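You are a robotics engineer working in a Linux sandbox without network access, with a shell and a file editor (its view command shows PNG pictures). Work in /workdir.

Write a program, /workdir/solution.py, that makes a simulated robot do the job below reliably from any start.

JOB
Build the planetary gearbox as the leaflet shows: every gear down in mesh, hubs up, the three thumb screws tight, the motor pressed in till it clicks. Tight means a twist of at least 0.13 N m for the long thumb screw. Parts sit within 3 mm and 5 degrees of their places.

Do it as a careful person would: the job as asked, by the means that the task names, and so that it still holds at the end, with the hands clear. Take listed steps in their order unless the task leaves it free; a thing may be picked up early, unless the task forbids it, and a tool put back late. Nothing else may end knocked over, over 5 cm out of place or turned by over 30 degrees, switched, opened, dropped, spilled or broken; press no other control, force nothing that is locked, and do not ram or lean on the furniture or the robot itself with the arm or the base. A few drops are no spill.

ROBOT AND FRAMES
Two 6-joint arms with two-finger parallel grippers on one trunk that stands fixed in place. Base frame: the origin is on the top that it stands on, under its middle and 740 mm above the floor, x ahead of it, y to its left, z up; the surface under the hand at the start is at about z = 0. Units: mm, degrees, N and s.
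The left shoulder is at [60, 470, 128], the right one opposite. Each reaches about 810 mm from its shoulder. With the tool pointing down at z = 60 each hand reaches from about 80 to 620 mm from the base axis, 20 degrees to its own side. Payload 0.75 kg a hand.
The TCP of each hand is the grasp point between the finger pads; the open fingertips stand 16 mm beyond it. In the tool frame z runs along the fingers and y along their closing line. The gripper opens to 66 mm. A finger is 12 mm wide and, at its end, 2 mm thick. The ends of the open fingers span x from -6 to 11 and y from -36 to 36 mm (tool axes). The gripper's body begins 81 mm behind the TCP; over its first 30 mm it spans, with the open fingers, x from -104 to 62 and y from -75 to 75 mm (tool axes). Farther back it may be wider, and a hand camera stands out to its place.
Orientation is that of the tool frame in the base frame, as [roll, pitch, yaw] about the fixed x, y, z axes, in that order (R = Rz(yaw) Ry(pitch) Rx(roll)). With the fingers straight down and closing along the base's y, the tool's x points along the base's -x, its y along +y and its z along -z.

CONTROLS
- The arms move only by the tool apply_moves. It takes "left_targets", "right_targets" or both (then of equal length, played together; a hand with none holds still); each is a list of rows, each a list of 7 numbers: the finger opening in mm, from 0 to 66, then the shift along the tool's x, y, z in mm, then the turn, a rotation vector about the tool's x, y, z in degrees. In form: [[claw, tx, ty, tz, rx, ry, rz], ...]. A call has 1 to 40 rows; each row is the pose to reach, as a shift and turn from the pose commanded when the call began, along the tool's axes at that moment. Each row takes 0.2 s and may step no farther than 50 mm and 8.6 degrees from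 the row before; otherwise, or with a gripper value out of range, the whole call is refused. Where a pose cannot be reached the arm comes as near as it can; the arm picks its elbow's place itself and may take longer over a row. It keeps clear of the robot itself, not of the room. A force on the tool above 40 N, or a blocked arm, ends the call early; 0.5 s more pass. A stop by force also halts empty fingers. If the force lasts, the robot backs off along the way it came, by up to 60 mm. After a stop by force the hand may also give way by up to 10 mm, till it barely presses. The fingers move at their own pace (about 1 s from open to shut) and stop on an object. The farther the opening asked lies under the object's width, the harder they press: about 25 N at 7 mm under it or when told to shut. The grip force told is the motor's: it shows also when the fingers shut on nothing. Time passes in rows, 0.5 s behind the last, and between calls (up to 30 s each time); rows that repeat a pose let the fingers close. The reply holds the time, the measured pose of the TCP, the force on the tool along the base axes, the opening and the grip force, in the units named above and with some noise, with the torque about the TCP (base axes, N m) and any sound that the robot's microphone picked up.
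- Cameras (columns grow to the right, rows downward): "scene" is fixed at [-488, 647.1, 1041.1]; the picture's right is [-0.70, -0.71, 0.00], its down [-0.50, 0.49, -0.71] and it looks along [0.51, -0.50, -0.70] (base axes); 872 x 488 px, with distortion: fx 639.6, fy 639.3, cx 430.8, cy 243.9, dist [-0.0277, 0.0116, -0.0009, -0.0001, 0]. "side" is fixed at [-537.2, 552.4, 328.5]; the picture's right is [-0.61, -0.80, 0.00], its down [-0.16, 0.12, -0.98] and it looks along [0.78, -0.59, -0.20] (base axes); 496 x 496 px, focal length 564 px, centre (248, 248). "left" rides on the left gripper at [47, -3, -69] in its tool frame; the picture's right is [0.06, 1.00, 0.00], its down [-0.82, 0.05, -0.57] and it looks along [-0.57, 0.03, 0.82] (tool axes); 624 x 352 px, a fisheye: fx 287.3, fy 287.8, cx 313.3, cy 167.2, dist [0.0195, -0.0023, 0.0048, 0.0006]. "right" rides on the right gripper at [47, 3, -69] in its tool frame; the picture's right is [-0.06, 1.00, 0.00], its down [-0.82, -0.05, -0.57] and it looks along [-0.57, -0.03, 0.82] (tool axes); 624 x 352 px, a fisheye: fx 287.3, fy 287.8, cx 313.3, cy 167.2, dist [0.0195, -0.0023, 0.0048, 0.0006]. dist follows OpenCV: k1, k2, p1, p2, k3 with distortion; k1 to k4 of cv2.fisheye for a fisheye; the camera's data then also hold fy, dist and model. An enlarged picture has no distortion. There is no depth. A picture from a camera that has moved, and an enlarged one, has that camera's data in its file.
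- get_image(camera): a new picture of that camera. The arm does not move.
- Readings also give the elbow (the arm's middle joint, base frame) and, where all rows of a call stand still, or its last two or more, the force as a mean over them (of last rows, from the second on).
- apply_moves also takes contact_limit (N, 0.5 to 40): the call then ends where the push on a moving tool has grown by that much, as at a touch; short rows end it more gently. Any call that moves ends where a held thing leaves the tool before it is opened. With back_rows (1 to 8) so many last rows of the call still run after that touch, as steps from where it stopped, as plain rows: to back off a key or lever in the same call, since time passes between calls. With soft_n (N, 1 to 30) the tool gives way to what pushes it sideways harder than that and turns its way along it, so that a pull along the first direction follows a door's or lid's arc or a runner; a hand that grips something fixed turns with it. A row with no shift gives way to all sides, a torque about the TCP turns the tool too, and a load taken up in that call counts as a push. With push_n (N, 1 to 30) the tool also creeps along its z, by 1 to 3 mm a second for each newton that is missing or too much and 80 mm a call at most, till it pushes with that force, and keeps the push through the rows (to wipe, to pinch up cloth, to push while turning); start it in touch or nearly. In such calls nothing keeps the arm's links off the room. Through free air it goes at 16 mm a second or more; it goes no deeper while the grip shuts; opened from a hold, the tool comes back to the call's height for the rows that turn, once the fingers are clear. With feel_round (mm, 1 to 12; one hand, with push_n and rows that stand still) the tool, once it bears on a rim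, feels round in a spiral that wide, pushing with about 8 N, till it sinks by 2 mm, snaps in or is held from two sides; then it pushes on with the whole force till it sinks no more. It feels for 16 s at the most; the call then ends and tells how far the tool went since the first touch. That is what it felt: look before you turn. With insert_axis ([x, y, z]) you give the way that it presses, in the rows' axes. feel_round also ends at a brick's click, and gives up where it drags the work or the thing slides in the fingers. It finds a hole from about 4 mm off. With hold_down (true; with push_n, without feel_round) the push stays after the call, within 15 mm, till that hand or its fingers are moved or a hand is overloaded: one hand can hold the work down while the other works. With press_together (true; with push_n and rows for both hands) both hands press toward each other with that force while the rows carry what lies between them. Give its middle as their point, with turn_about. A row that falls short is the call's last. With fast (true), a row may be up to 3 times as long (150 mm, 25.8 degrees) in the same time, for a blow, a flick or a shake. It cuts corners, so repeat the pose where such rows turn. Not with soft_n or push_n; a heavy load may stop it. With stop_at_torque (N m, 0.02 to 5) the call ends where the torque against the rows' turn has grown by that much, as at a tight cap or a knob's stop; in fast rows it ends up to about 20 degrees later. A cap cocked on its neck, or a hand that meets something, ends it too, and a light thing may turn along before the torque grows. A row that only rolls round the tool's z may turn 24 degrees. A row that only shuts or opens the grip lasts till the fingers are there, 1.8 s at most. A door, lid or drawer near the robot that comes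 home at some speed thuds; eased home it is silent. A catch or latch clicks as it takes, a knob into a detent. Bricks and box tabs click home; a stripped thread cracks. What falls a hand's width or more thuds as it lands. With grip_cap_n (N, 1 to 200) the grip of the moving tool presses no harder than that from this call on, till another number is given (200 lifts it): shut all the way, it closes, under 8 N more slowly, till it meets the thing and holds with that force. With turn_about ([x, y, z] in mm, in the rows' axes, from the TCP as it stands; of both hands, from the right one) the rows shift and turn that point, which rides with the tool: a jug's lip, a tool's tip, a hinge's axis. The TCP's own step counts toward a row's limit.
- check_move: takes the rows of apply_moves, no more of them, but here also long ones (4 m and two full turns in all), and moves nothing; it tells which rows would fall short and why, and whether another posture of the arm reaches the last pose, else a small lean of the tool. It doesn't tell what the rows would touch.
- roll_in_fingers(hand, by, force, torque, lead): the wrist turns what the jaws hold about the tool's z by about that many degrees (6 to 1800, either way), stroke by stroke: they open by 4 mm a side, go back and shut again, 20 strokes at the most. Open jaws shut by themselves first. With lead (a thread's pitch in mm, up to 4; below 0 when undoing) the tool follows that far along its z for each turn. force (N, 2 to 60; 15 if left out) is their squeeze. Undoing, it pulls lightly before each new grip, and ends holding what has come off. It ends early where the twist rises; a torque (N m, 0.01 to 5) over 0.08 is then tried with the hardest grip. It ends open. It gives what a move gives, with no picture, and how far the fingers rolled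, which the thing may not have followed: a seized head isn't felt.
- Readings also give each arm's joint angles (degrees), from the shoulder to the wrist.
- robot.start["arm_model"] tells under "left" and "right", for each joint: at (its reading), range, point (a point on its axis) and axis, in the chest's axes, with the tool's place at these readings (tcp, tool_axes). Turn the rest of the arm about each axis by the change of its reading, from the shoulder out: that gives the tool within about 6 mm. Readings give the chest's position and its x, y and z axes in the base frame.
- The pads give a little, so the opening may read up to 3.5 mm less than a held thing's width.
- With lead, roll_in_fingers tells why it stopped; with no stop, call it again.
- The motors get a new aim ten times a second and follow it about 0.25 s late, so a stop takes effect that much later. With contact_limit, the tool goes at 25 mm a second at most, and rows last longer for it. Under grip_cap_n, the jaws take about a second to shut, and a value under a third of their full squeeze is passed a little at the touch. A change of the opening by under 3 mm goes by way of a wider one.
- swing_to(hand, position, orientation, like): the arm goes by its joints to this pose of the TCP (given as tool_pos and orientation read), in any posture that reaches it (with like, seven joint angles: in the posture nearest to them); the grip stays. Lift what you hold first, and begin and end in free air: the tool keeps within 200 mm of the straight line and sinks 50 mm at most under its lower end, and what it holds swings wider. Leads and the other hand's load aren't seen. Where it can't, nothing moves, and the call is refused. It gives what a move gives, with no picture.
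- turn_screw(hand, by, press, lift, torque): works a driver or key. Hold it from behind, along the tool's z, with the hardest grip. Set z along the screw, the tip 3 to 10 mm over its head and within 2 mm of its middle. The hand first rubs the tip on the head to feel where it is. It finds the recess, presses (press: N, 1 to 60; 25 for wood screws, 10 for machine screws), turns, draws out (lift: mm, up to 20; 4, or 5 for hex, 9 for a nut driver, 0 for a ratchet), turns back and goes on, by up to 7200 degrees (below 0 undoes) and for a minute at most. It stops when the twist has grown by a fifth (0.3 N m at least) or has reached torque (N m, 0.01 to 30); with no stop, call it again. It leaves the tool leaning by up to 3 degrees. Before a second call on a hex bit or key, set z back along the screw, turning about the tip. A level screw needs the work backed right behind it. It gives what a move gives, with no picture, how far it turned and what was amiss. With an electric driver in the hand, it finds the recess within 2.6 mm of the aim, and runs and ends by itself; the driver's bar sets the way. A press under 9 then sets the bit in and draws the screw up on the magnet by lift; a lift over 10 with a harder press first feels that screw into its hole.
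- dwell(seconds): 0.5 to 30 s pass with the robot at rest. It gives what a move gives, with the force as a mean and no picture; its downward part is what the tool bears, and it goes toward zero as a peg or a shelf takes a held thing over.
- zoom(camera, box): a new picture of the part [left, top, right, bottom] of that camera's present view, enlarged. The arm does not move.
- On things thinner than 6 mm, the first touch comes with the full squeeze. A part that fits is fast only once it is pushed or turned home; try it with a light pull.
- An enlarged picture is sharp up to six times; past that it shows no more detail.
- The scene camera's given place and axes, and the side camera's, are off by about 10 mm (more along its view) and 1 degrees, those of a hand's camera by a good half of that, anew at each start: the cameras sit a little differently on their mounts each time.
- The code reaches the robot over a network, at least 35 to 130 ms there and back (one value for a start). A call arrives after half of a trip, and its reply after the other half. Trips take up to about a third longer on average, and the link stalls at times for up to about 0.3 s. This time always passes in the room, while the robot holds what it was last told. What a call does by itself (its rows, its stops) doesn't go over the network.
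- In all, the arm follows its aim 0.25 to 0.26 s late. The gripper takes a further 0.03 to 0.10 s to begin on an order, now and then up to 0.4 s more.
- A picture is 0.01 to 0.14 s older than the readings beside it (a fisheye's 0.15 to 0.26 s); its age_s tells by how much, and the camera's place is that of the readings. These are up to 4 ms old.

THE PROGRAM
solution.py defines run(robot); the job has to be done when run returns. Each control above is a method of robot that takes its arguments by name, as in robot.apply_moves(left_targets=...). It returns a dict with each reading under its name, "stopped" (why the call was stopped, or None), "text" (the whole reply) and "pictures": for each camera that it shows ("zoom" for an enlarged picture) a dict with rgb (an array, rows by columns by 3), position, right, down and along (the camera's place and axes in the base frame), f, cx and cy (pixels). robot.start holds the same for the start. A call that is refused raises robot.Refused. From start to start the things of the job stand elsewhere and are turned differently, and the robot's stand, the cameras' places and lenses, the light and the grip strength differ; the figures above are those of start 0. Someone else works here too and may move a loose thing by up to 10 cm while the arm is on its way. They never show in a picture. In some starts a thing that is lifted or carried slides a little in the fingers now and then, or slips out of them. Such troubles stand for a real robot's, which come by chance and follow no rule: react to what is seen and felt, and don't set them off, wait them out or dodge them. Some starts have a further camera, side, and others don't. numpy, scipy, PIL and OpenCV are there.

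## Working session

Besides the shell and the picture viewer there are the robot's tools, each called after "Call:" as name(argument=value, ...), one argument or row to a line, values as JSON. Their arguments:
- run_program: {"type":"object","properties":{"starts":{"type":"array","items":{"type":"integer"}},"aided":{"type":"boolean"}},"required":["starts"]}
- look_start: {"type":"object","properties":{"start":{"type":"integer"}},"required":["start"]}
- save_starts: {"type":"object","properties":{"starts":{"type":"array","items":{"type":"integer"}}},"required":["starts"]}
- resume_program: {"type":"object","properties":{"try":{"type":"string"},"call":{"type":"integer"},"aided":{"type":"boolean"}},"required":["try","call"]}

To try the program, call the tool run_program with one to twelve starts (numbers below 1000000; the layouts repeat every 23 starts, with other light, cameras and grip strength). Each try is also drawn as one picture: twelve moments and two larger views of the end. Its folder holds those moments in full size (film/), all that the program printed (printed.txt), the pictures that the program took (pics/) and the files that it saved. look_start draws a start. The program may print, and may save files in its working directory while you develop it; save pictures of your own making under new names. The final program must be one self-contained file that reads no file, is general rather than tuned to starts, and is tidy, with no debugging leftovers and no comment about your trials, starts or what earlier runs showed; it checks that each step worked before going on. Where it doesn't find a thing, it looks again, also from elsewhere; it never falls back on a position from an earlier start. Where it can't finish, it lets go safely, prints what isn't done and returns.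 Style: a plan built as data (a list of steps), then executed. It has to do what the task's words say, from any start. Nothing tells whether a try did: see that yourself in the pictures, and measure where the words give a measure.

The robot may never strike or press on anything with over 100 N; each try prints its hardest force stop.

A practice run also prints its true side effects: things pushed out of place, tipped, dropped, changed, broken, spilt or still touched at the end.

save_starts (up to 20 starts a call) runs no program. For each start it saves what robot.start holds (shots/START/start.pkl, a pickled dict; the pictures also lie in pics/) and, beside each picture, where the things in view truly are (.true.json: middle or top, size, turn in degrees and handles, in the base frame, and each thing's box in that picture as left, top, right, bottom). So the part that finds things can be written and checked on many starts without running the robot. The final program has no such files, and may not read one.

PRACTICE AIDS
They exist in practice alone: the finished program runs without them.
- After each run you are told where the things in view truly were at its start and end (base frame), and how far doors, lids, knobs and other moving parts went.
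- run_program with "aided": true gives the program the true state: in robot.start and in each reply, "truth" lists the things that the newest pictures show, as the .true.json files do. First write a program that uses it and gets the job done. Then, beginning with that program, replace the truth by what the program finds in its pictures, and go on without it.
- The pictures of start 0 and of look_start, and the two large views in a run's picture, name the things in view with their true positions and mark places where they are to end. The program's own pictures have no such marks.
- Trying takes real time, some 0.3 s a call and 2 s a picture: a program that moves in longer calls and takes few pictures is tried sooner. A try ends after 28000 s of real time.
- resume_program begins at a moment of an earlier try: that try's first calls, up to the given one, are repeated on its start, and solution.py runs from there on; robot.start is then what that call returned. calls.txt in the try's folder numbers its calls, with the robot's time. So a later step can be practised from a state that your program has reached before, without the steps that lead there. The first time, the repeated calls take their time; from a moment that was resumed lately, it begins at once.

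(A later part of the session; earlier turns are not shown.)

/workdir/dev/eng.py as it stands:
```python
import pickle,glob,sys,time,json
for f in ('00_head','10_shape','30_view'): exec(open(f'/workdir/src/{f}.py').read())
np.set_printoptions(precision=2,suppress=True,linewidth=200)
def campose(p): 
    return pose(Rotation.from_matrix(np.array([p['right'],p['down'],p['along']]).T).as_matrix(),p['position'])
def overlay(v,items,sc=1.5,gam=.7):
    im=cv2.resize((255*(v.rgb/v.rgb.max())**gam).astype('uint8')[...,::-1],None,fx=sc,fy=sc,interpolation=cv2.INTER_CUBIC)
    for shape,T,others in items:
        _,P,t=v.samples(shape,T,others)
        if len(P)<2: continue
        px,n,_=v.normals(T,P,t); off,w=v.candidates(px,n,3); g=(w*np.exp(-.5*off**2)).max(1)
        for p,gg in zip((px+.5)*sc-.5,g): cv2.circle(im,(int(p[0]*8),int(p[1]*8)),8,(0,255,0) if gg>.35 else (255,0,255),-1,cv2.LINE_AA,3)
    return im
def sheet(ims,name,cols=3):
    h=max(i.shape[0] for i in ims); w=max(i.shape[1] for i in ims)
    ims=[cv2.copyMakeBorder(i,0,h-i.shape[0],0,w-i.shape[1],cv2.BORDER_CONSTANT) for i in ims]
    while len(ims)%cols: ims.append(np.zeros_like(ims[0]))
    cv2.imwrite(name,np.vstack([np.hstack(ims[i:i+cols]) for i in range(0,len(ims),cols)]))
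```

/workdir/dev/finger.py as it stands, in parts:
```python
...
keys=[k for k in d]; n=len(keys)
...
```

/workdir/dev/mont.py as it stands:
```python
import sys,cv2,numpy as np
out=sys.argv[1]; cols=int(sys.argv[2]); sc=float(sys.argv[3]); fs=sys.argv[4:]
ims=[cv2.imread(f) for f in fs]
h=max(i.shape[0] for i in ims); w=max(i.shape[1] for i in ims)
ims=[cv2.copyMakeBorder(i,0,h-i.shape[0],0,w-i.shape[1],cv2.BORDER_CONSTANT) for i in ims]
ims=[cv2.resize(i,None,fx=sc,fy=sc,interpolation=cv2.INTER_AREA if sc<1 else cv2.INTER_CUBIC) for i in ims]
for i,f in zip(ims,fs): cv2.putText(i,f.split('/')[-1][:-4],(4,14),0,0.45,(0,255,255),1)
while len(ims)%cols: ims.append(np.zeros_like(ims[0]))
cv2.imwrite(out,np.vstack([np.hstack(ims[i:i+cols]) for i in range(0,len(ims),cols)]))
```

View /workdir/view/m1.png

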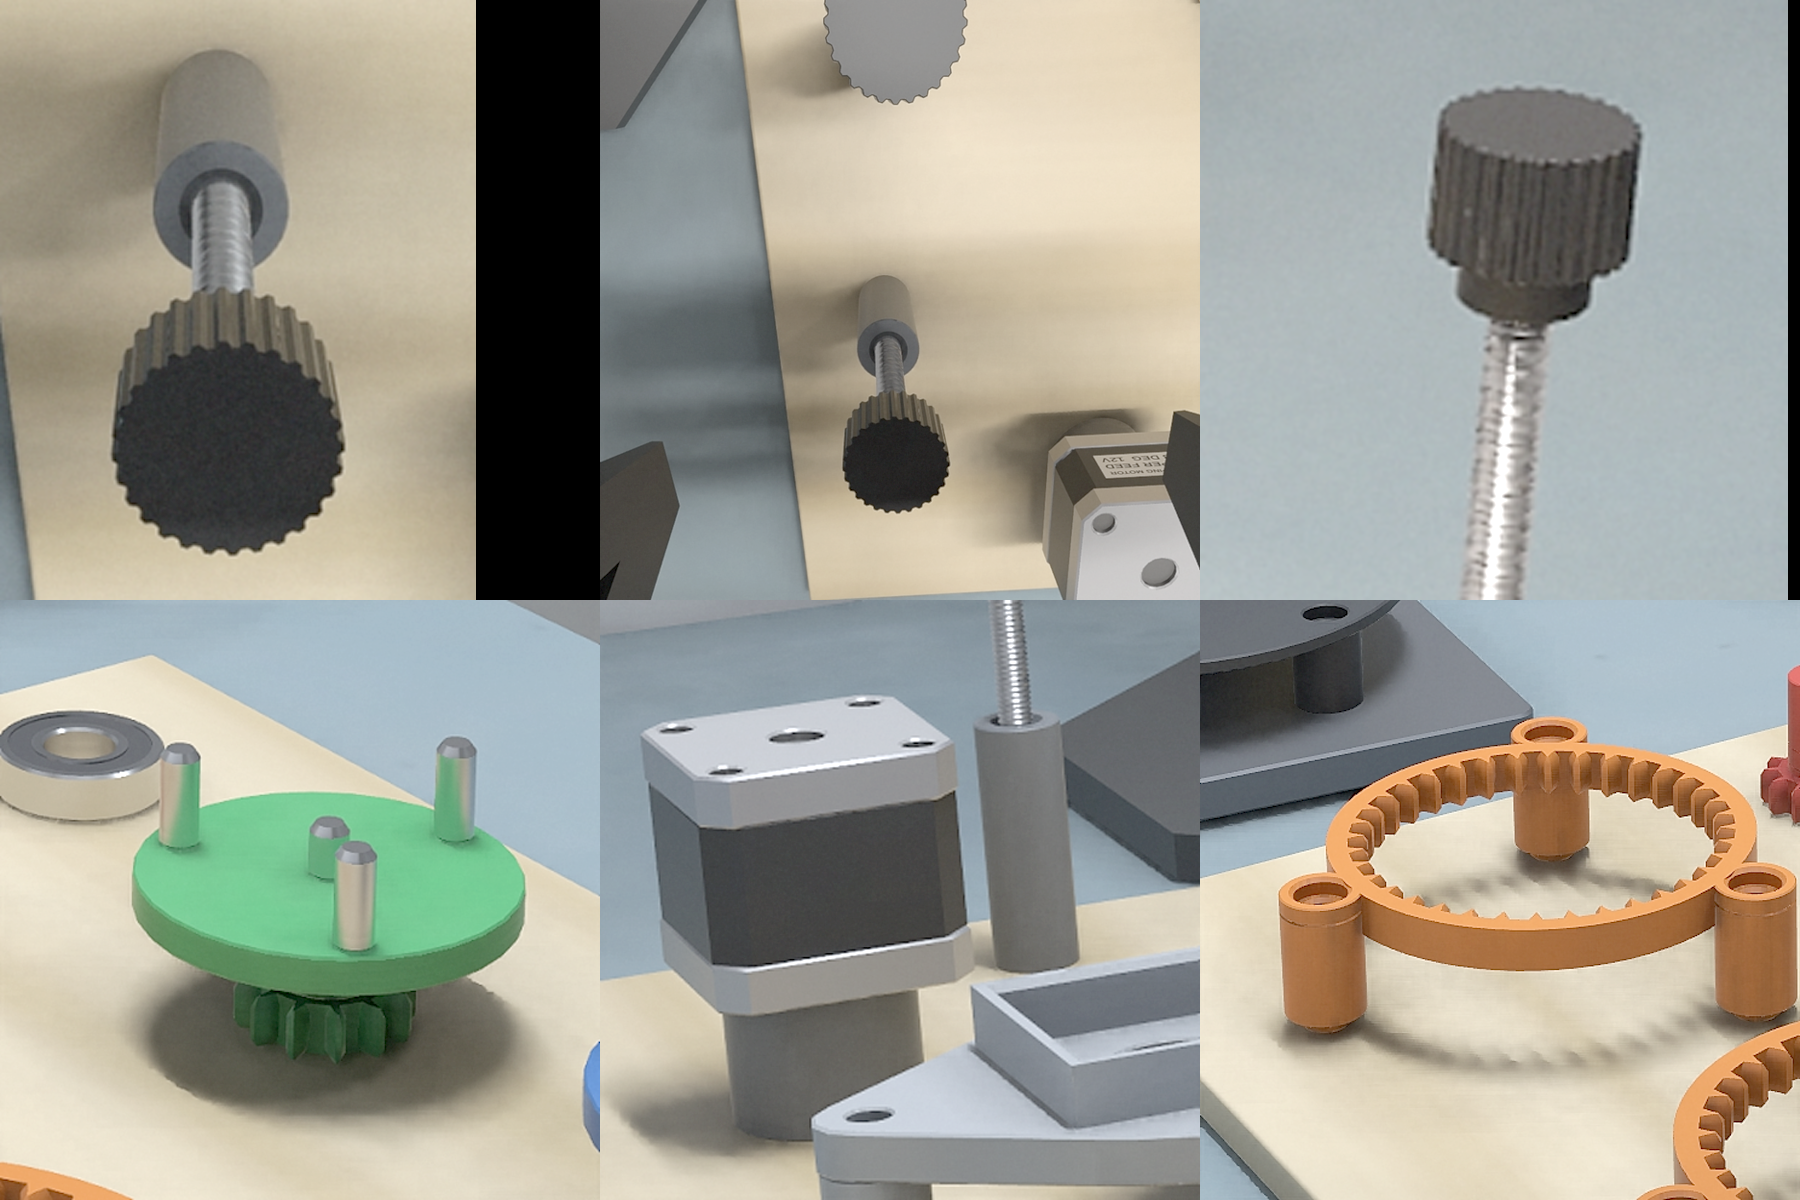

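```bash
cd /workdir; python3 dev/mont.py view/m2.png 4 0.6 runs/003_start2/pics/0{01,02,03,04,05,06,07,08,09,10,11}_zoom.png; python3 -c "
import cv2; print(cv2.imread('view/m2.png').shape)"; cat runs/003_start2/calls.txt | head -20 | cut -c1-200; ls runs/007_start1 runs/008_start3
```

```text
(876, 2092, 3)
1 0.1 s zoom
2 0.1 s zoom
3 0.2 s zoom
4 0.3 s zoom
5 0.4 s zoom
6 0.4 s zoom
7 0.5 s zoom
8 0.6 s zoom
9 0.7 s zoom
10 0.7 s zoom
11 0.8 s zoom
runs/007_start1:
calls.txt
film
film.png
fingerL0.pkl
fingerL0.png
fingerL20.pkl
fingerL20.png
fingerL40.pkl
fingerL40.png
fingerL66.pkl
fingerL66.png
fingerR0.pkl
fingerR0.png
fingerR20.pkl
fingerR20.png
fingerR40.pkl
fingerR40.png
fingerR66.pkl
fingerR66.png
h_bearing0.pkl
h_bearing0.png
h_bearing1.pkl
h_bearing1.png
h_blue0.pkl
h_blue0.png
h_blue1.pkl
h_blue1.png
h_green0.pkl
h_green0.png
h_green1.pkl
h_green1.png
h_lid0.pkl
h_lid0.png
h_lid1.pkl
h_lid1.png
h_motor0.pkl
h_motor0.png
h_motor1.pkl
h_motor1.png
h_planet0.pkl
h_planet0.png
h_planet1.pkl
h_planet1.png
h_ring0.pkl
h_ring0.png
h_ring1.pkl
h_ring1.png
h_screw0.pkl
h_screw0.png
h_screw1.pkl
h_screw1.png
h_sun0.pkl
h_sun0.png
h_sun1.pkl
h_sun1.png
left_log.pkl
pics
printed.txt
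sc_bearing.pkl
sc_bearing.png
sc_blue.pkl
sc_blue.png
sc_green.pkl
sc_green.png
sc_lid.pkl
sc_lid.png
sc_motor.pkl
sc_motor.png
sc_planet.pkl
sc_planet.png
sc_ring.pkl
sc_ring.png
sc_screw.pkl
sc_screw.png
sc_stand.pkl
sc_stand.png
sc_sun.pkl
sc_sun.png
sd_bearing.pkl
sd_bearing.png
sd_blue.pkl
sd_blue.png
sd_green.pkl
sd_green.png
sd_lid.pkl
sd_lid.png
sd_motor.pkl
sd_motor.png
sd_planet.pkl
sd_planet.png
sd_ring.pkl
sd_ring.png
sd_screw.pkl
sd_screw.png
sd_stand.pkl
sd_stand.png
sd_sun.pkl
sd_sun.png
solution.py
st_B0.pkl
st_B0.png
st_B1.pkl
st_B1.png
st_B2.pkl
st_B2.png
st_B3.pkl
st_B3.png
st_B4.pkl
st_B4.png
st_B5.pkl
st_B5.png
st_B6.pkl
st_B6.png
st_B7.pkl
st_B7.png
st_L0.pkl
st_L0.png
st_L1.pkl
st_L1.png
st_L2.pkl
st_L2.png
st_L3.pkl
st_L3.png
st_L4.pkl
st_L4.png
st_L5.pkl
st_L5.png
st_L6.pkl
st_L6.png
st_L7.pkl
st_L7.png
st_L8.pkl
st_L8.png
st_R0.pkl
st_R0.png
st_R1.pkl
st_R1.png
st_R2.pkl
st_R2.png
st_R3.pkl
st_R3.png
st_R4.pkl
st_R4.png
st_R5.pkl
st_R5.png
st_R6.pkl
st_R6.png
st_R7.pkl
st_R7.png
st_R8.pkl
st_R8.png
st_R9.pkl
st_R9.png
st_desc00.pkl
st_desc00.png
st_desc03.pkl
st_desc03.png
st_desc06.pkl
st_desc06.png
st_desc09.pkl
st_desc09.png
st_desc12.pkl
st_desc12.png

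runs/008_start3:
L_log.pkl
R_log.pkl
calls.txt
film
film.png
fingerL0.pkl
fingerL0.png
fingerL15.pkl
fingerL15.png
fingerL30.pkl
fingerL30.png
fingerL48.pkl
fingerL48.png
fingerL66.pkl
fingerL66.png
fingerR0.pkl
fingerR0.png
fingerR15.pkl
fingerR15.png
fingerR30.pkl
fingerR30.png
fingerR48.pkl
fingerR48.png
fingerR66.pkl
fingerR66.png
out.txt
pics
printed.txt
solution.py
st_L00.pkl
st_L00.png
st_L01.pkl
st_L01.png
st_L02.pkl
st_L02.png
st_L03.pkl
st_L03.png
st_L04.pkl
st_L04.png
st_L05.pkl
st_L05.png
st_L06.pkl
st_L06.png
st_L07.pkl
st_L07.png
st_L08.pkl
st_L08.png
st_L09.pkl
st_L09.png
st_L10.pkl
st_L10.png
st_L11.pkl
st_L11.png
st_L12.pkl
st_L12.png
st_L13.pkl
st_L13.png
st_L14.pkl
st_L14.png
st_L15.pkl
st_L15.png
st_Lf00.pkl
st_Lf00.png
st_Lf03.pkl
st_Lf03.png
st_Lf06.pkl
st_Lf06.png
st_Lf09.pkl
st_Lf09.png
st_Lf12.pkl
st_Lf12.png
st_Lp00.pkl
st_Lp00.png
st_Lp03.pkl
st_Lp03.png
st_Lp06.pkl
st_Lp06.png
st_Lp09.pkl
st_Lp09.png
st_R00.pkl
st_R00.png
st_R01.pkl
st_R01.png
st_R02.pkl
st_R02.png
st_R03.pkl
st_R03.png
st_R04.pkl
st_R04.png
st_R05.pkl
st_R05.png
st_R06.pkl
st_R06.png
st_R07.pkl
st_R07.png
st_R08.pkl
st_R08.png
st_R09.pkl
st_R09.png
st_R10.pkl
st_R10.png
st_R11.pkl
st_R11.png
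st_R12.pkl
st_R12.png
st_R13.pkl
st_R13.png
st_R14.pkl
st_R14.png
st_R15.pkl
st_R15.png
st_Rf00.pkl
st_Rf00.png
st_Rf03.pkl
st_Rf03.png
st_Rf06.pkl
st_Rf06.png
st_Rf09.pkl
st_Rf09.png
st_Rf12.pkl
st_Rf12.png
st_Rp00.pkl
st_Rp00.png
st_Rp03.pkl
st_Rp03.png
st_Rp06.pkl
st_Rp06.png
```

View /workdir/view/m2.png

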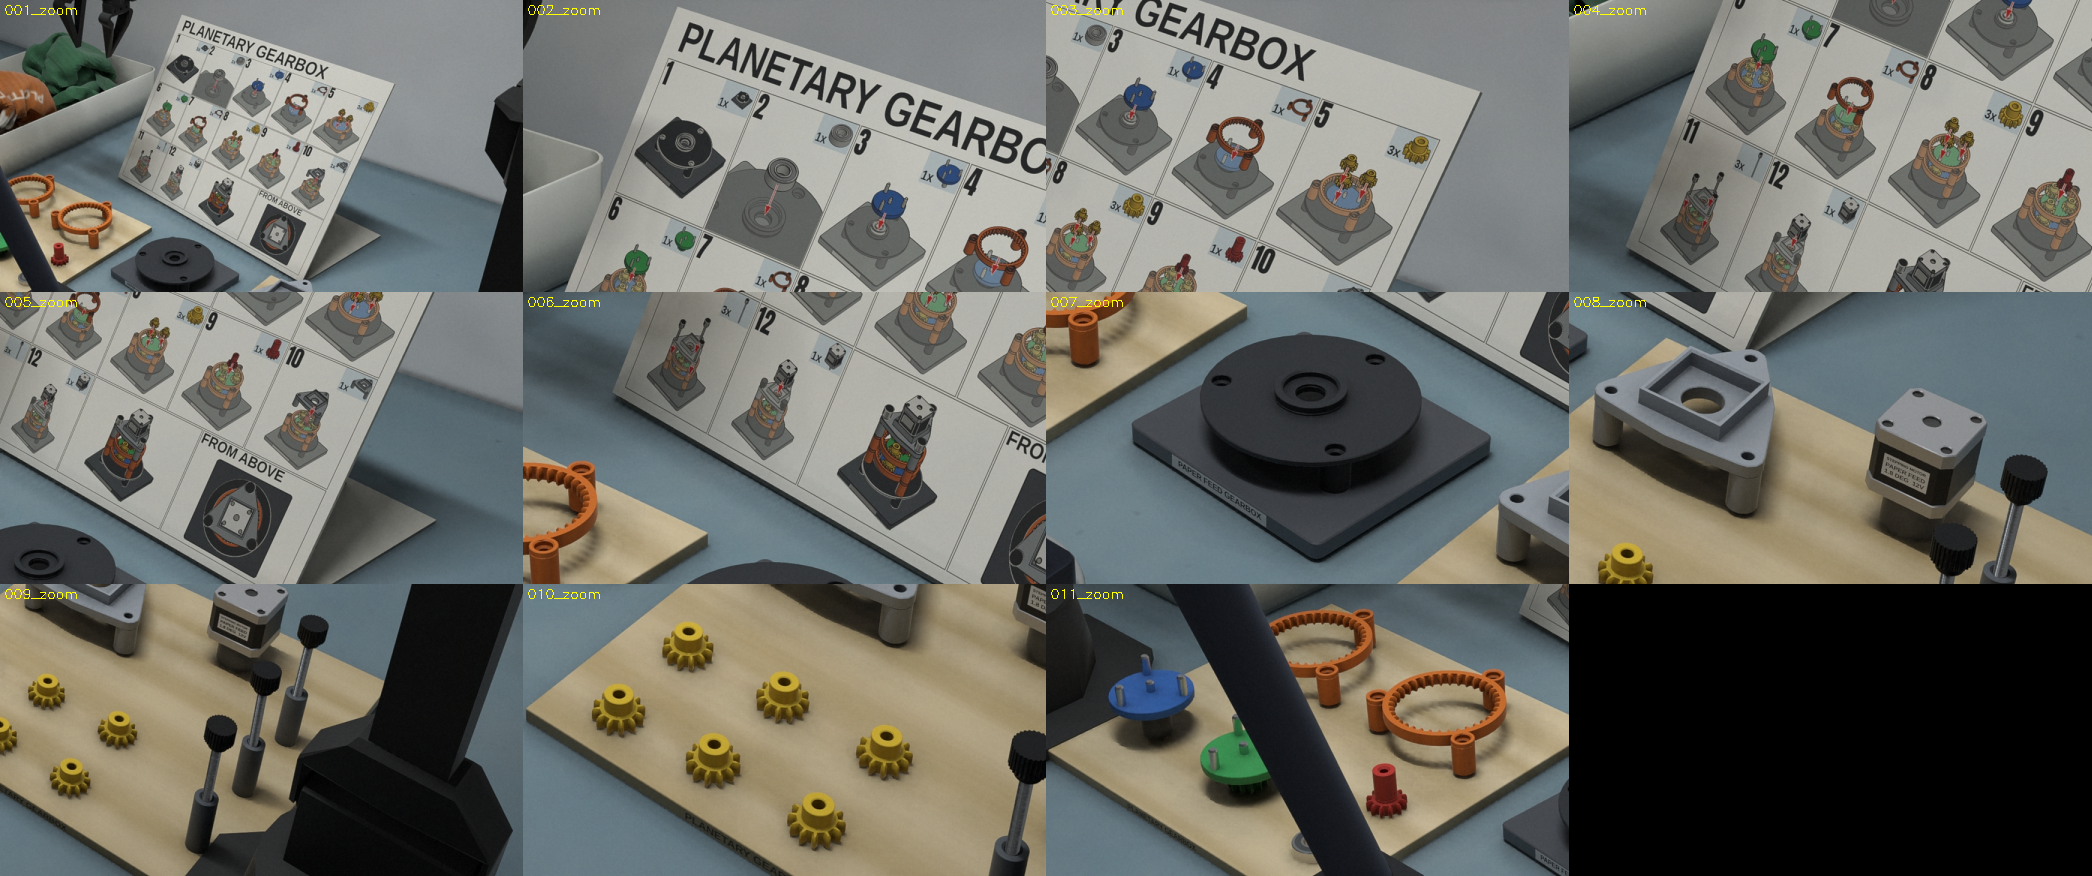

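```bash
cd /workdir; df -h . | tail -1; python3 - <<'E'
import pickle
s=pickle.load(open('shots/0/start.pkl','rb'))
print([k for k in s]); print({k:(v if k!='rgb' else v.shape) for k,v in s['pictures']['left'].items()})
print(s['arm_model']['left'])
l=pickle.load(open('runs/008_start3/L_log.pkl','rb')); print(l[3].keys())
E
cat runs/008_start3/pics/0{1,2}*_zoom.json | head -c 700; echo; ls runs/008_start3/pics | head -14 | tr '\n' ' '; head -12 runs/008_start3/calls.txt | cut -c1-150; grep -n "check_move" -r runs/*/solution.py runs/*/printed.txt | head -5 | cut -c1-300; cat dev/finger.py | head -40
```

```text
/dev/vda        252G  2.4G   79G   3% /
['stopped', 'text', 't', 'left_tool_pos', 'left_orientation', 'left_contact_force', 'left_torque', 'left_width', 'left_grip_force', 'left_joint angles', 'left_elbow', 'right_tool_pos', 'right_orientation', 'right_contact_force', 'right_torque', 'right_width', 'right_grip_force', 'right_joint angles', 'right_elbow', 'chest position', 'chest axes', 'pictures', 'arm_model']
{'position': array([306.1, 220.9, 292.6]), 'right': array([-0.0563,  0.9983,  0.0114]), 'down': array([0.821 , 0.0397, 0.5696]), 'along': array([ 0.5682,  0.0415, -0.8218]), 'f': 287.3, 'cx': 313.3, 'cy': 167.2, 'fy': 287.8, 'dist': array([ 0.0195, -0.0023,  0.0048,  0.0006]), 'model': 'fisheye', 'age_s': 0.176, 'rgb': (352, 624, 3)}
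{'at': [40.15, 4.81, 0.0, 84.94, -0.19, 91.01, 40.01], 'range': [[-175.0, 175.0], [-104.0, 70.0], [0.0, 0.0], [2.0, 178.0], [-175.0, 175.0], [-105.0, 126.0], [-175.0, 175.0]], 'point': [[60.0, 470.0, -48.0], [60.0, 470.0, 0.0], [60.0, 470.0, 0.0], [124.6, 415.5, 294.0], [277.5, 286.5, 294.8], [353.9, 222.0, 295.3], [353.0, 223.2, 190.5]], 'axis': [[0.0, 0.0, -1.0], [0.6449, 0.7643, 0.0], [0.0, 0.0, 0.0], [0.6449, 0.7643, 0.0], [-0.7643, 0.6448, -0.0043], [0.6448, 0.7643, 0.0033], [0.0081, -0.0111, 0.9999]], 'slides': [False, False, False, False, False, False, False], 'tcp': [352.3, 224.3, 95.5], 'tool_axes': [[-1.0, 0.0017, 0.0073], [0.0018, 0.9999, 0.0111], [-0.0073, 0.0111, -0.9999]]}
dict_keys(['tag', 'C', 'stopped', 't', 'left_tool_pos', 'left_orientation', 'left_contact_force', 'left_mean force', 'left_torque', 'left_width', 'left_grip_force', 'left_joint angles', 'left_elbow', 'right_tool_pos', 'right_orientation', 'right_contact_force', 'right_mean force', 'right_torque', 'right_width', 'right_grip_force', 'right_joint angles', 'right_elbow', "left joints allow a turn about the tool's z of", 'chest position', 'chest axes', 'truth'])
{"position": [80.0, 36.0, 170.2], "right": [0.6602, 0.7505, 0.0306], "down": [0.6159, -0.5643, 0.5498], "along": [0.4299, -0.3441, -0.8348], "f": 525.3, "cx": 262.0, "cy": 368.1, "age_s": 0.188}{"position": [140.4, 51.8, 180.2], "right": [0.9981, 0.0606, -0.0019], "down": [0.0514, -0.8308, 0.5541], "along": [0.032, -0.5532, -0.8325], "f": 508.8, "cx": 306.0, "cy": 444.4, "age_s": 0.195}{"position": [141.5, 76.9, 217.8], "right": [0.9982, 0.0606, -0.0032], "down": [0.0524, -0.8336, 0.5499], "along": [0.0307, -0.549, -0.8352], "f": 666.1, "cx": 315.9, "cy": 444.1, "age_s": 0.185}{"position": [157.0, 23.6, 173.5], "right": [0.7505, -0.6606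, -0.0187], "down": [-0.5394, -0.6287, 0.5602], "along":
000_left.json 000_left.png 000_right.json 000_right.png 000_scene.json 000_scene.png 000_side.json 000_side.png 006_zoom.json 006_zoom.png 008_zoom.json 008_zoom.png 010_zoom.json 010_zoom.png 1 1.2 s apply_moves
2 2.5 s swing_to
3 4.6 s apply_moves
4 6.2 s apply_moves
5 6.2 s zoom
6 8.0 s apply_moves
7 8.1 s zoom
8 10.7 s apply_moves
9 10.8 s zoom
10 13.3 s apply_moves
11 13.4 s zoom
12 15.2 s apply_moves
runs/004_start0/solution.py:44:    print(robot.check_move(left_targets=[[66,0,0,-600,0,0,0]]))
exec(open('/workdir/dev/eng.py').read())
from scipy.optimize import least_squares
MM,M0=pickle.load(open('dev/mounts.pkl','rb')); M=MM[4,'R']
P={w:pickle.load(open(f'runs/008_start4/fingerR{w}.pkl','rb')) for w in (66,30,15)}
# lines: start point, observed pixels on them
lines={'outer':([8.25,1.2,15.8],[(66,-1,0,298),(66,1,623,290),(30,-1,0,328),(30,1,623,320),(15,-1,0,354),(15,1,623,353)]),
'far':([-1.14,0,15.5],[(66,-1,22,623),(66,1,598,623),(30,-1,150,623),(30,1,476,623),(15,-1,206,623),(15,1,415,623)]),
'cutn':([2.09,1.98,-2.07],[(66,-1,0,402),(66,1,623,400),(30,-1,44,508)]),
'cutf':([2.09,1.98,-2.07],[(66,-1,0,563),(30,-1,122,623),(30,1,500,623),(15,-1,187,623),(15,1,435,623)])}
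E=dict()
for n,(a,o) in lines.items():
    def r(x):
        out=[]
        for w,s,u,v in o:
            p=P[w]; px=[]
            for t in (0,30):
                c=carry(inv(M),[a[0]+t*x[0],s*(p['width']/2+a[1]+t*x[1])-.95,a[2]-t]); px.append(c[:2]/c[2]*p['f']+[p['cx'],p['cy']])
            d=px[1]-px[0]; d/=norm(d); e=np.array([u,v])-px[0]; out.append(d[0]*e[1]-d[1]*e[0])
        return out
    f=least_squares(r,[.1,.2]); print(n,f.x,f.fun); E[n]=f.x
d=dict(xa=8.25,xb=-1.14,za=15.8,zb=15.5,ya=0,yb=0,t=1.2,ox=E['outer'][0],oy=E['outer'][1],fx=E['far'][0],fy=E['far'][1],cx=2.09,cy=1.98,cz=-2.07,nx=E['cutn'][0],ny=E['cutn'][1],gx=E['cutf'][0],gy=E['cutf'][1])
def fingers(d,w):
    s=Shape(1.0); pts=[];tan=[]
    for sg in (-1,1):
        m=np.array([1,sg,1]); o=np.array([0,sg*w/2,0])
        A=np.array([d['xa'],d['ya'],d['za']]);B=np.array([d['xb'],d['yb'],d['zb']]);O=A+[0,d['t'],0];C=np.array([d['cx'],d['cy'],d['cz']])
        for a,b,n in ((A,B,12),(A,O,2),(O,O+35*np.array([d['ox'],d['oy'],-1]),30),(B,B+45*np.array([d['fx'],d['fy'],-1]),35),(C,C+12*np.array([d['nx'],d['ny'],-1]),8),(C,C+20*np.array([d['gx'],d['gy'],-1]),10)):
            a,b=a*m+o,b*m+o; s.add(a+np.outer((np.arange(n)+.5)/n,b-a),np.tile((b-a)/norm(b-a),(n,1)))
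    return s
groups=[]
for st in (3,4,5,6):
    for L in 'LR':
        fs=[f'runs/008_start{st}/finger{L}{w}.pkl' for w in (30,48,66)]
        ps=[pickle.load(open(f,'rb')) for f in fs]; vs=[View(p) for p in ps]
        T=inv(MM[st,L]); s=fingers(d,ps[1]['width'])
        b=max([vs[1].fit(s,G,spread(5,1,1),reaches=(12,8,4,3)) for G in vs[1].slide(s,[T],60,step=2,keep=3)],key=lambda f:f.score)
        groups.append([st,L,[(v,p['width']) for v,p in zip(vs,ps)],b.T,T]); 
keys=[k for k in d]; n=len(keys)
for width in [4,3,3,2,2,1.5,1.5,1,1,1,.8,.8,.8]:
    H=np.zeros((n+6*len(groups),)*2); g=np.zeros(len(H)); H[:n,:n]=np.eye(n)/.3**2; sc=[]
```

```bash
cd /workdir; grep -n -i "short\|posture\|row" runs/004_start0/printed.txt | cut -c1-700 | tail -5; sed -n 40,60p runs/004_start0/solution.py; sed -n 80,110p solution.py
```

```text
94:{'stopped': None, 'text': 'left hand would fall short: row 1 (row 1: joint 5 at its end (1 is at the shoulder); short by 442.0 mm and 0.0 degrees; no clear posture reaches the last pose from here)', 'left hand would fall short': 'row 1 (row 1: joint 5 at its end (1 is at the shoulder); short by 442.0 mm and 0.0 degrees; no clear posture reaches the last pose from here)', 'pictures': {}}
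    r=robot.get_image(camera='left'); print(r['text'], r.keys()); print(time.time()-t0)
    r=robot.zoom(camera='left',box=[156,0,468,176]); print(r['text'],{k:(v.shape if k=='rgb' else v) for k,v in r['pictures']['zoom'].items()}); print(time.time()-t0)
    r=robot.zoom(camera='left',box=[0,0,624,352]); print(r['text'],{k:(v.shape if k=='rgb' else v) for k,v in r['pictures']['zoom'].items()}); print(time.time()-t0)
    r=robot.zoom(camera='left',box=[400,0,600,100]); print(r['text'],{k:(v.shape if k=='rgb' else v) for k,v in r['pictures']['zoom'].items()}); print(time.time()-t0)
    print(robot.check_move(left_targets=[[66,0,0,-600,0,0,0]]))
    T0=pose(rot(robot.start[a.side+'_orientation']),robot.start[a.side+'_tool_pos'])
    return inv(T0)@pose(np.array([c['right'],c['down'],c['along']]).T,c['position'])
def peek(robot,a,name,P,half):
    c=robot.start['pictures'][a.side]; x=inv(a.T@handcam(robot,a))@np.r_[P,1]
    u,v,h=x[0]/x[2],x[1]/x[2],half/x[2]
    l=fish(c,u-h,v); r=fish(c,u+h,v); y=(l[1]+r[1])/2
    box=[l[0],y-10,r[0],y+10]
    try: p=a.shot(name,[float(b) for b in box])
    except robot.Refused as e: print(name,'refused',box,e); return
    cv2.imwrite(name+'.png',p['rgb'][...,::-1])
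def scene(robot,name,P,half,cam='scene'):
    c=robot.start['pictures'][cam]; x=np.array([c['right'],c['down'],c['along']])@(np.array(P)-c['position'])
    u=c['cx']+c['f']*x[0]/x[2]; v=c['cy']+c['f']*x[1]/x[2]; h=half*c['f']/x[2]
    try: p=dict(robot.zoom(camera=cam,box=[u-h,v-h,u+h,v+h])['pictures']['zoom'])
    except robot.Refused as e: print(name,'refused',e); return
    pickle.dump(p,open(name+'.pkl','wb')); cv2.imwrite(name+'.png',p['rgb'][...,::-1])

H=np.radians([.14,.75,.3,.08,.2,.15])
def path(a,pts,bias,ff,hold=2):
    q=a.k.ik(pts[0],a.qr); out=[]; d=np.zeros(6)
    for T in pts[1:]:
        n=a.k.ik(T,q); dq=n-q; d=np.where(np.abs(dq)>np.radians(.02),np.sign(dq),d); q=n
        out.append(a.k.fk(q+bias+ff*H*d))
    a.send(out+[out[-1]]*hold); return q
def run(robot):
    rng=np.random.default_rng(1)
    a=Arm(robot,'left'); b=Arm(robot,'right'); res=[]
    b.go([330,-400,240],down())
    a.swing([180,250,240],down())
    for P in ([170,0,100],[170,0,230],[60,300,100]):
      for name,ff,ups,side in (('A',0,[16,16,12,8,4,0],4),('B',1,[8,8,6,4,2,0],2),('C',0,[24,24,20,16,12,9,6,4,2,0],0),('D',1,[12,12,10,8,6,4,2,0],0),('E',0,[24,24,20,16,12,9,6,4,2,0],5)):
```

```bash
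cd /workdir; sed -n 86,93p runs/004_start0/printed.txt | cut -c1-900
```

```text
taken dict_keys(['stopped', 'text', 'taken', 'pictures'])
32.395347118377686
1.59 times; it has an f, cx and cy of its own {'position': array([145.3,  -4.5, 199.9]), 'right': array([-0.06,  1.  , -0.  ]), 'down': array([0.82, 0.05, 0.57]), 'along': array([ 0.57,  0.03, -0.82]), 'f': 456.9, 'cx': 315.0, 'cy': 471.3, 'age_s': 0.185, 'rgb': (624, 624, 3)}
33.86621975898743
0.51 times; it has an f, cx and cy of its own {'position': array([145.3,  -4.5, 199.9]), 'right': array([-0.06,  1.  , -0.  ]), 'down': array([0.82, 0.05, 0.57]), 'along': array([ 0.57,  0.03, -0.82]), 'f': 145.5, 'cx': 311.8, 'cy': 311.8, 'age_s': 0.171, 'rgb': (624, 624, 3)}
35.100165128707886
1.48 times; it has an f, cx and cy of its own {'position': array([145.3,  -4.5, 199.9]), 'right': array([-0.06,  1.  , -0.  ]), 'down': array([0.82, 0.05, 0.57]), 'along': array([ 0.57,  0.03, -0.82]), 'f': 425.8, 'cx': -134.9, 'cy': 584.8, 'age_s': 0.178, 'rgb': (624, 624, 3)}
36.30406093597412
```

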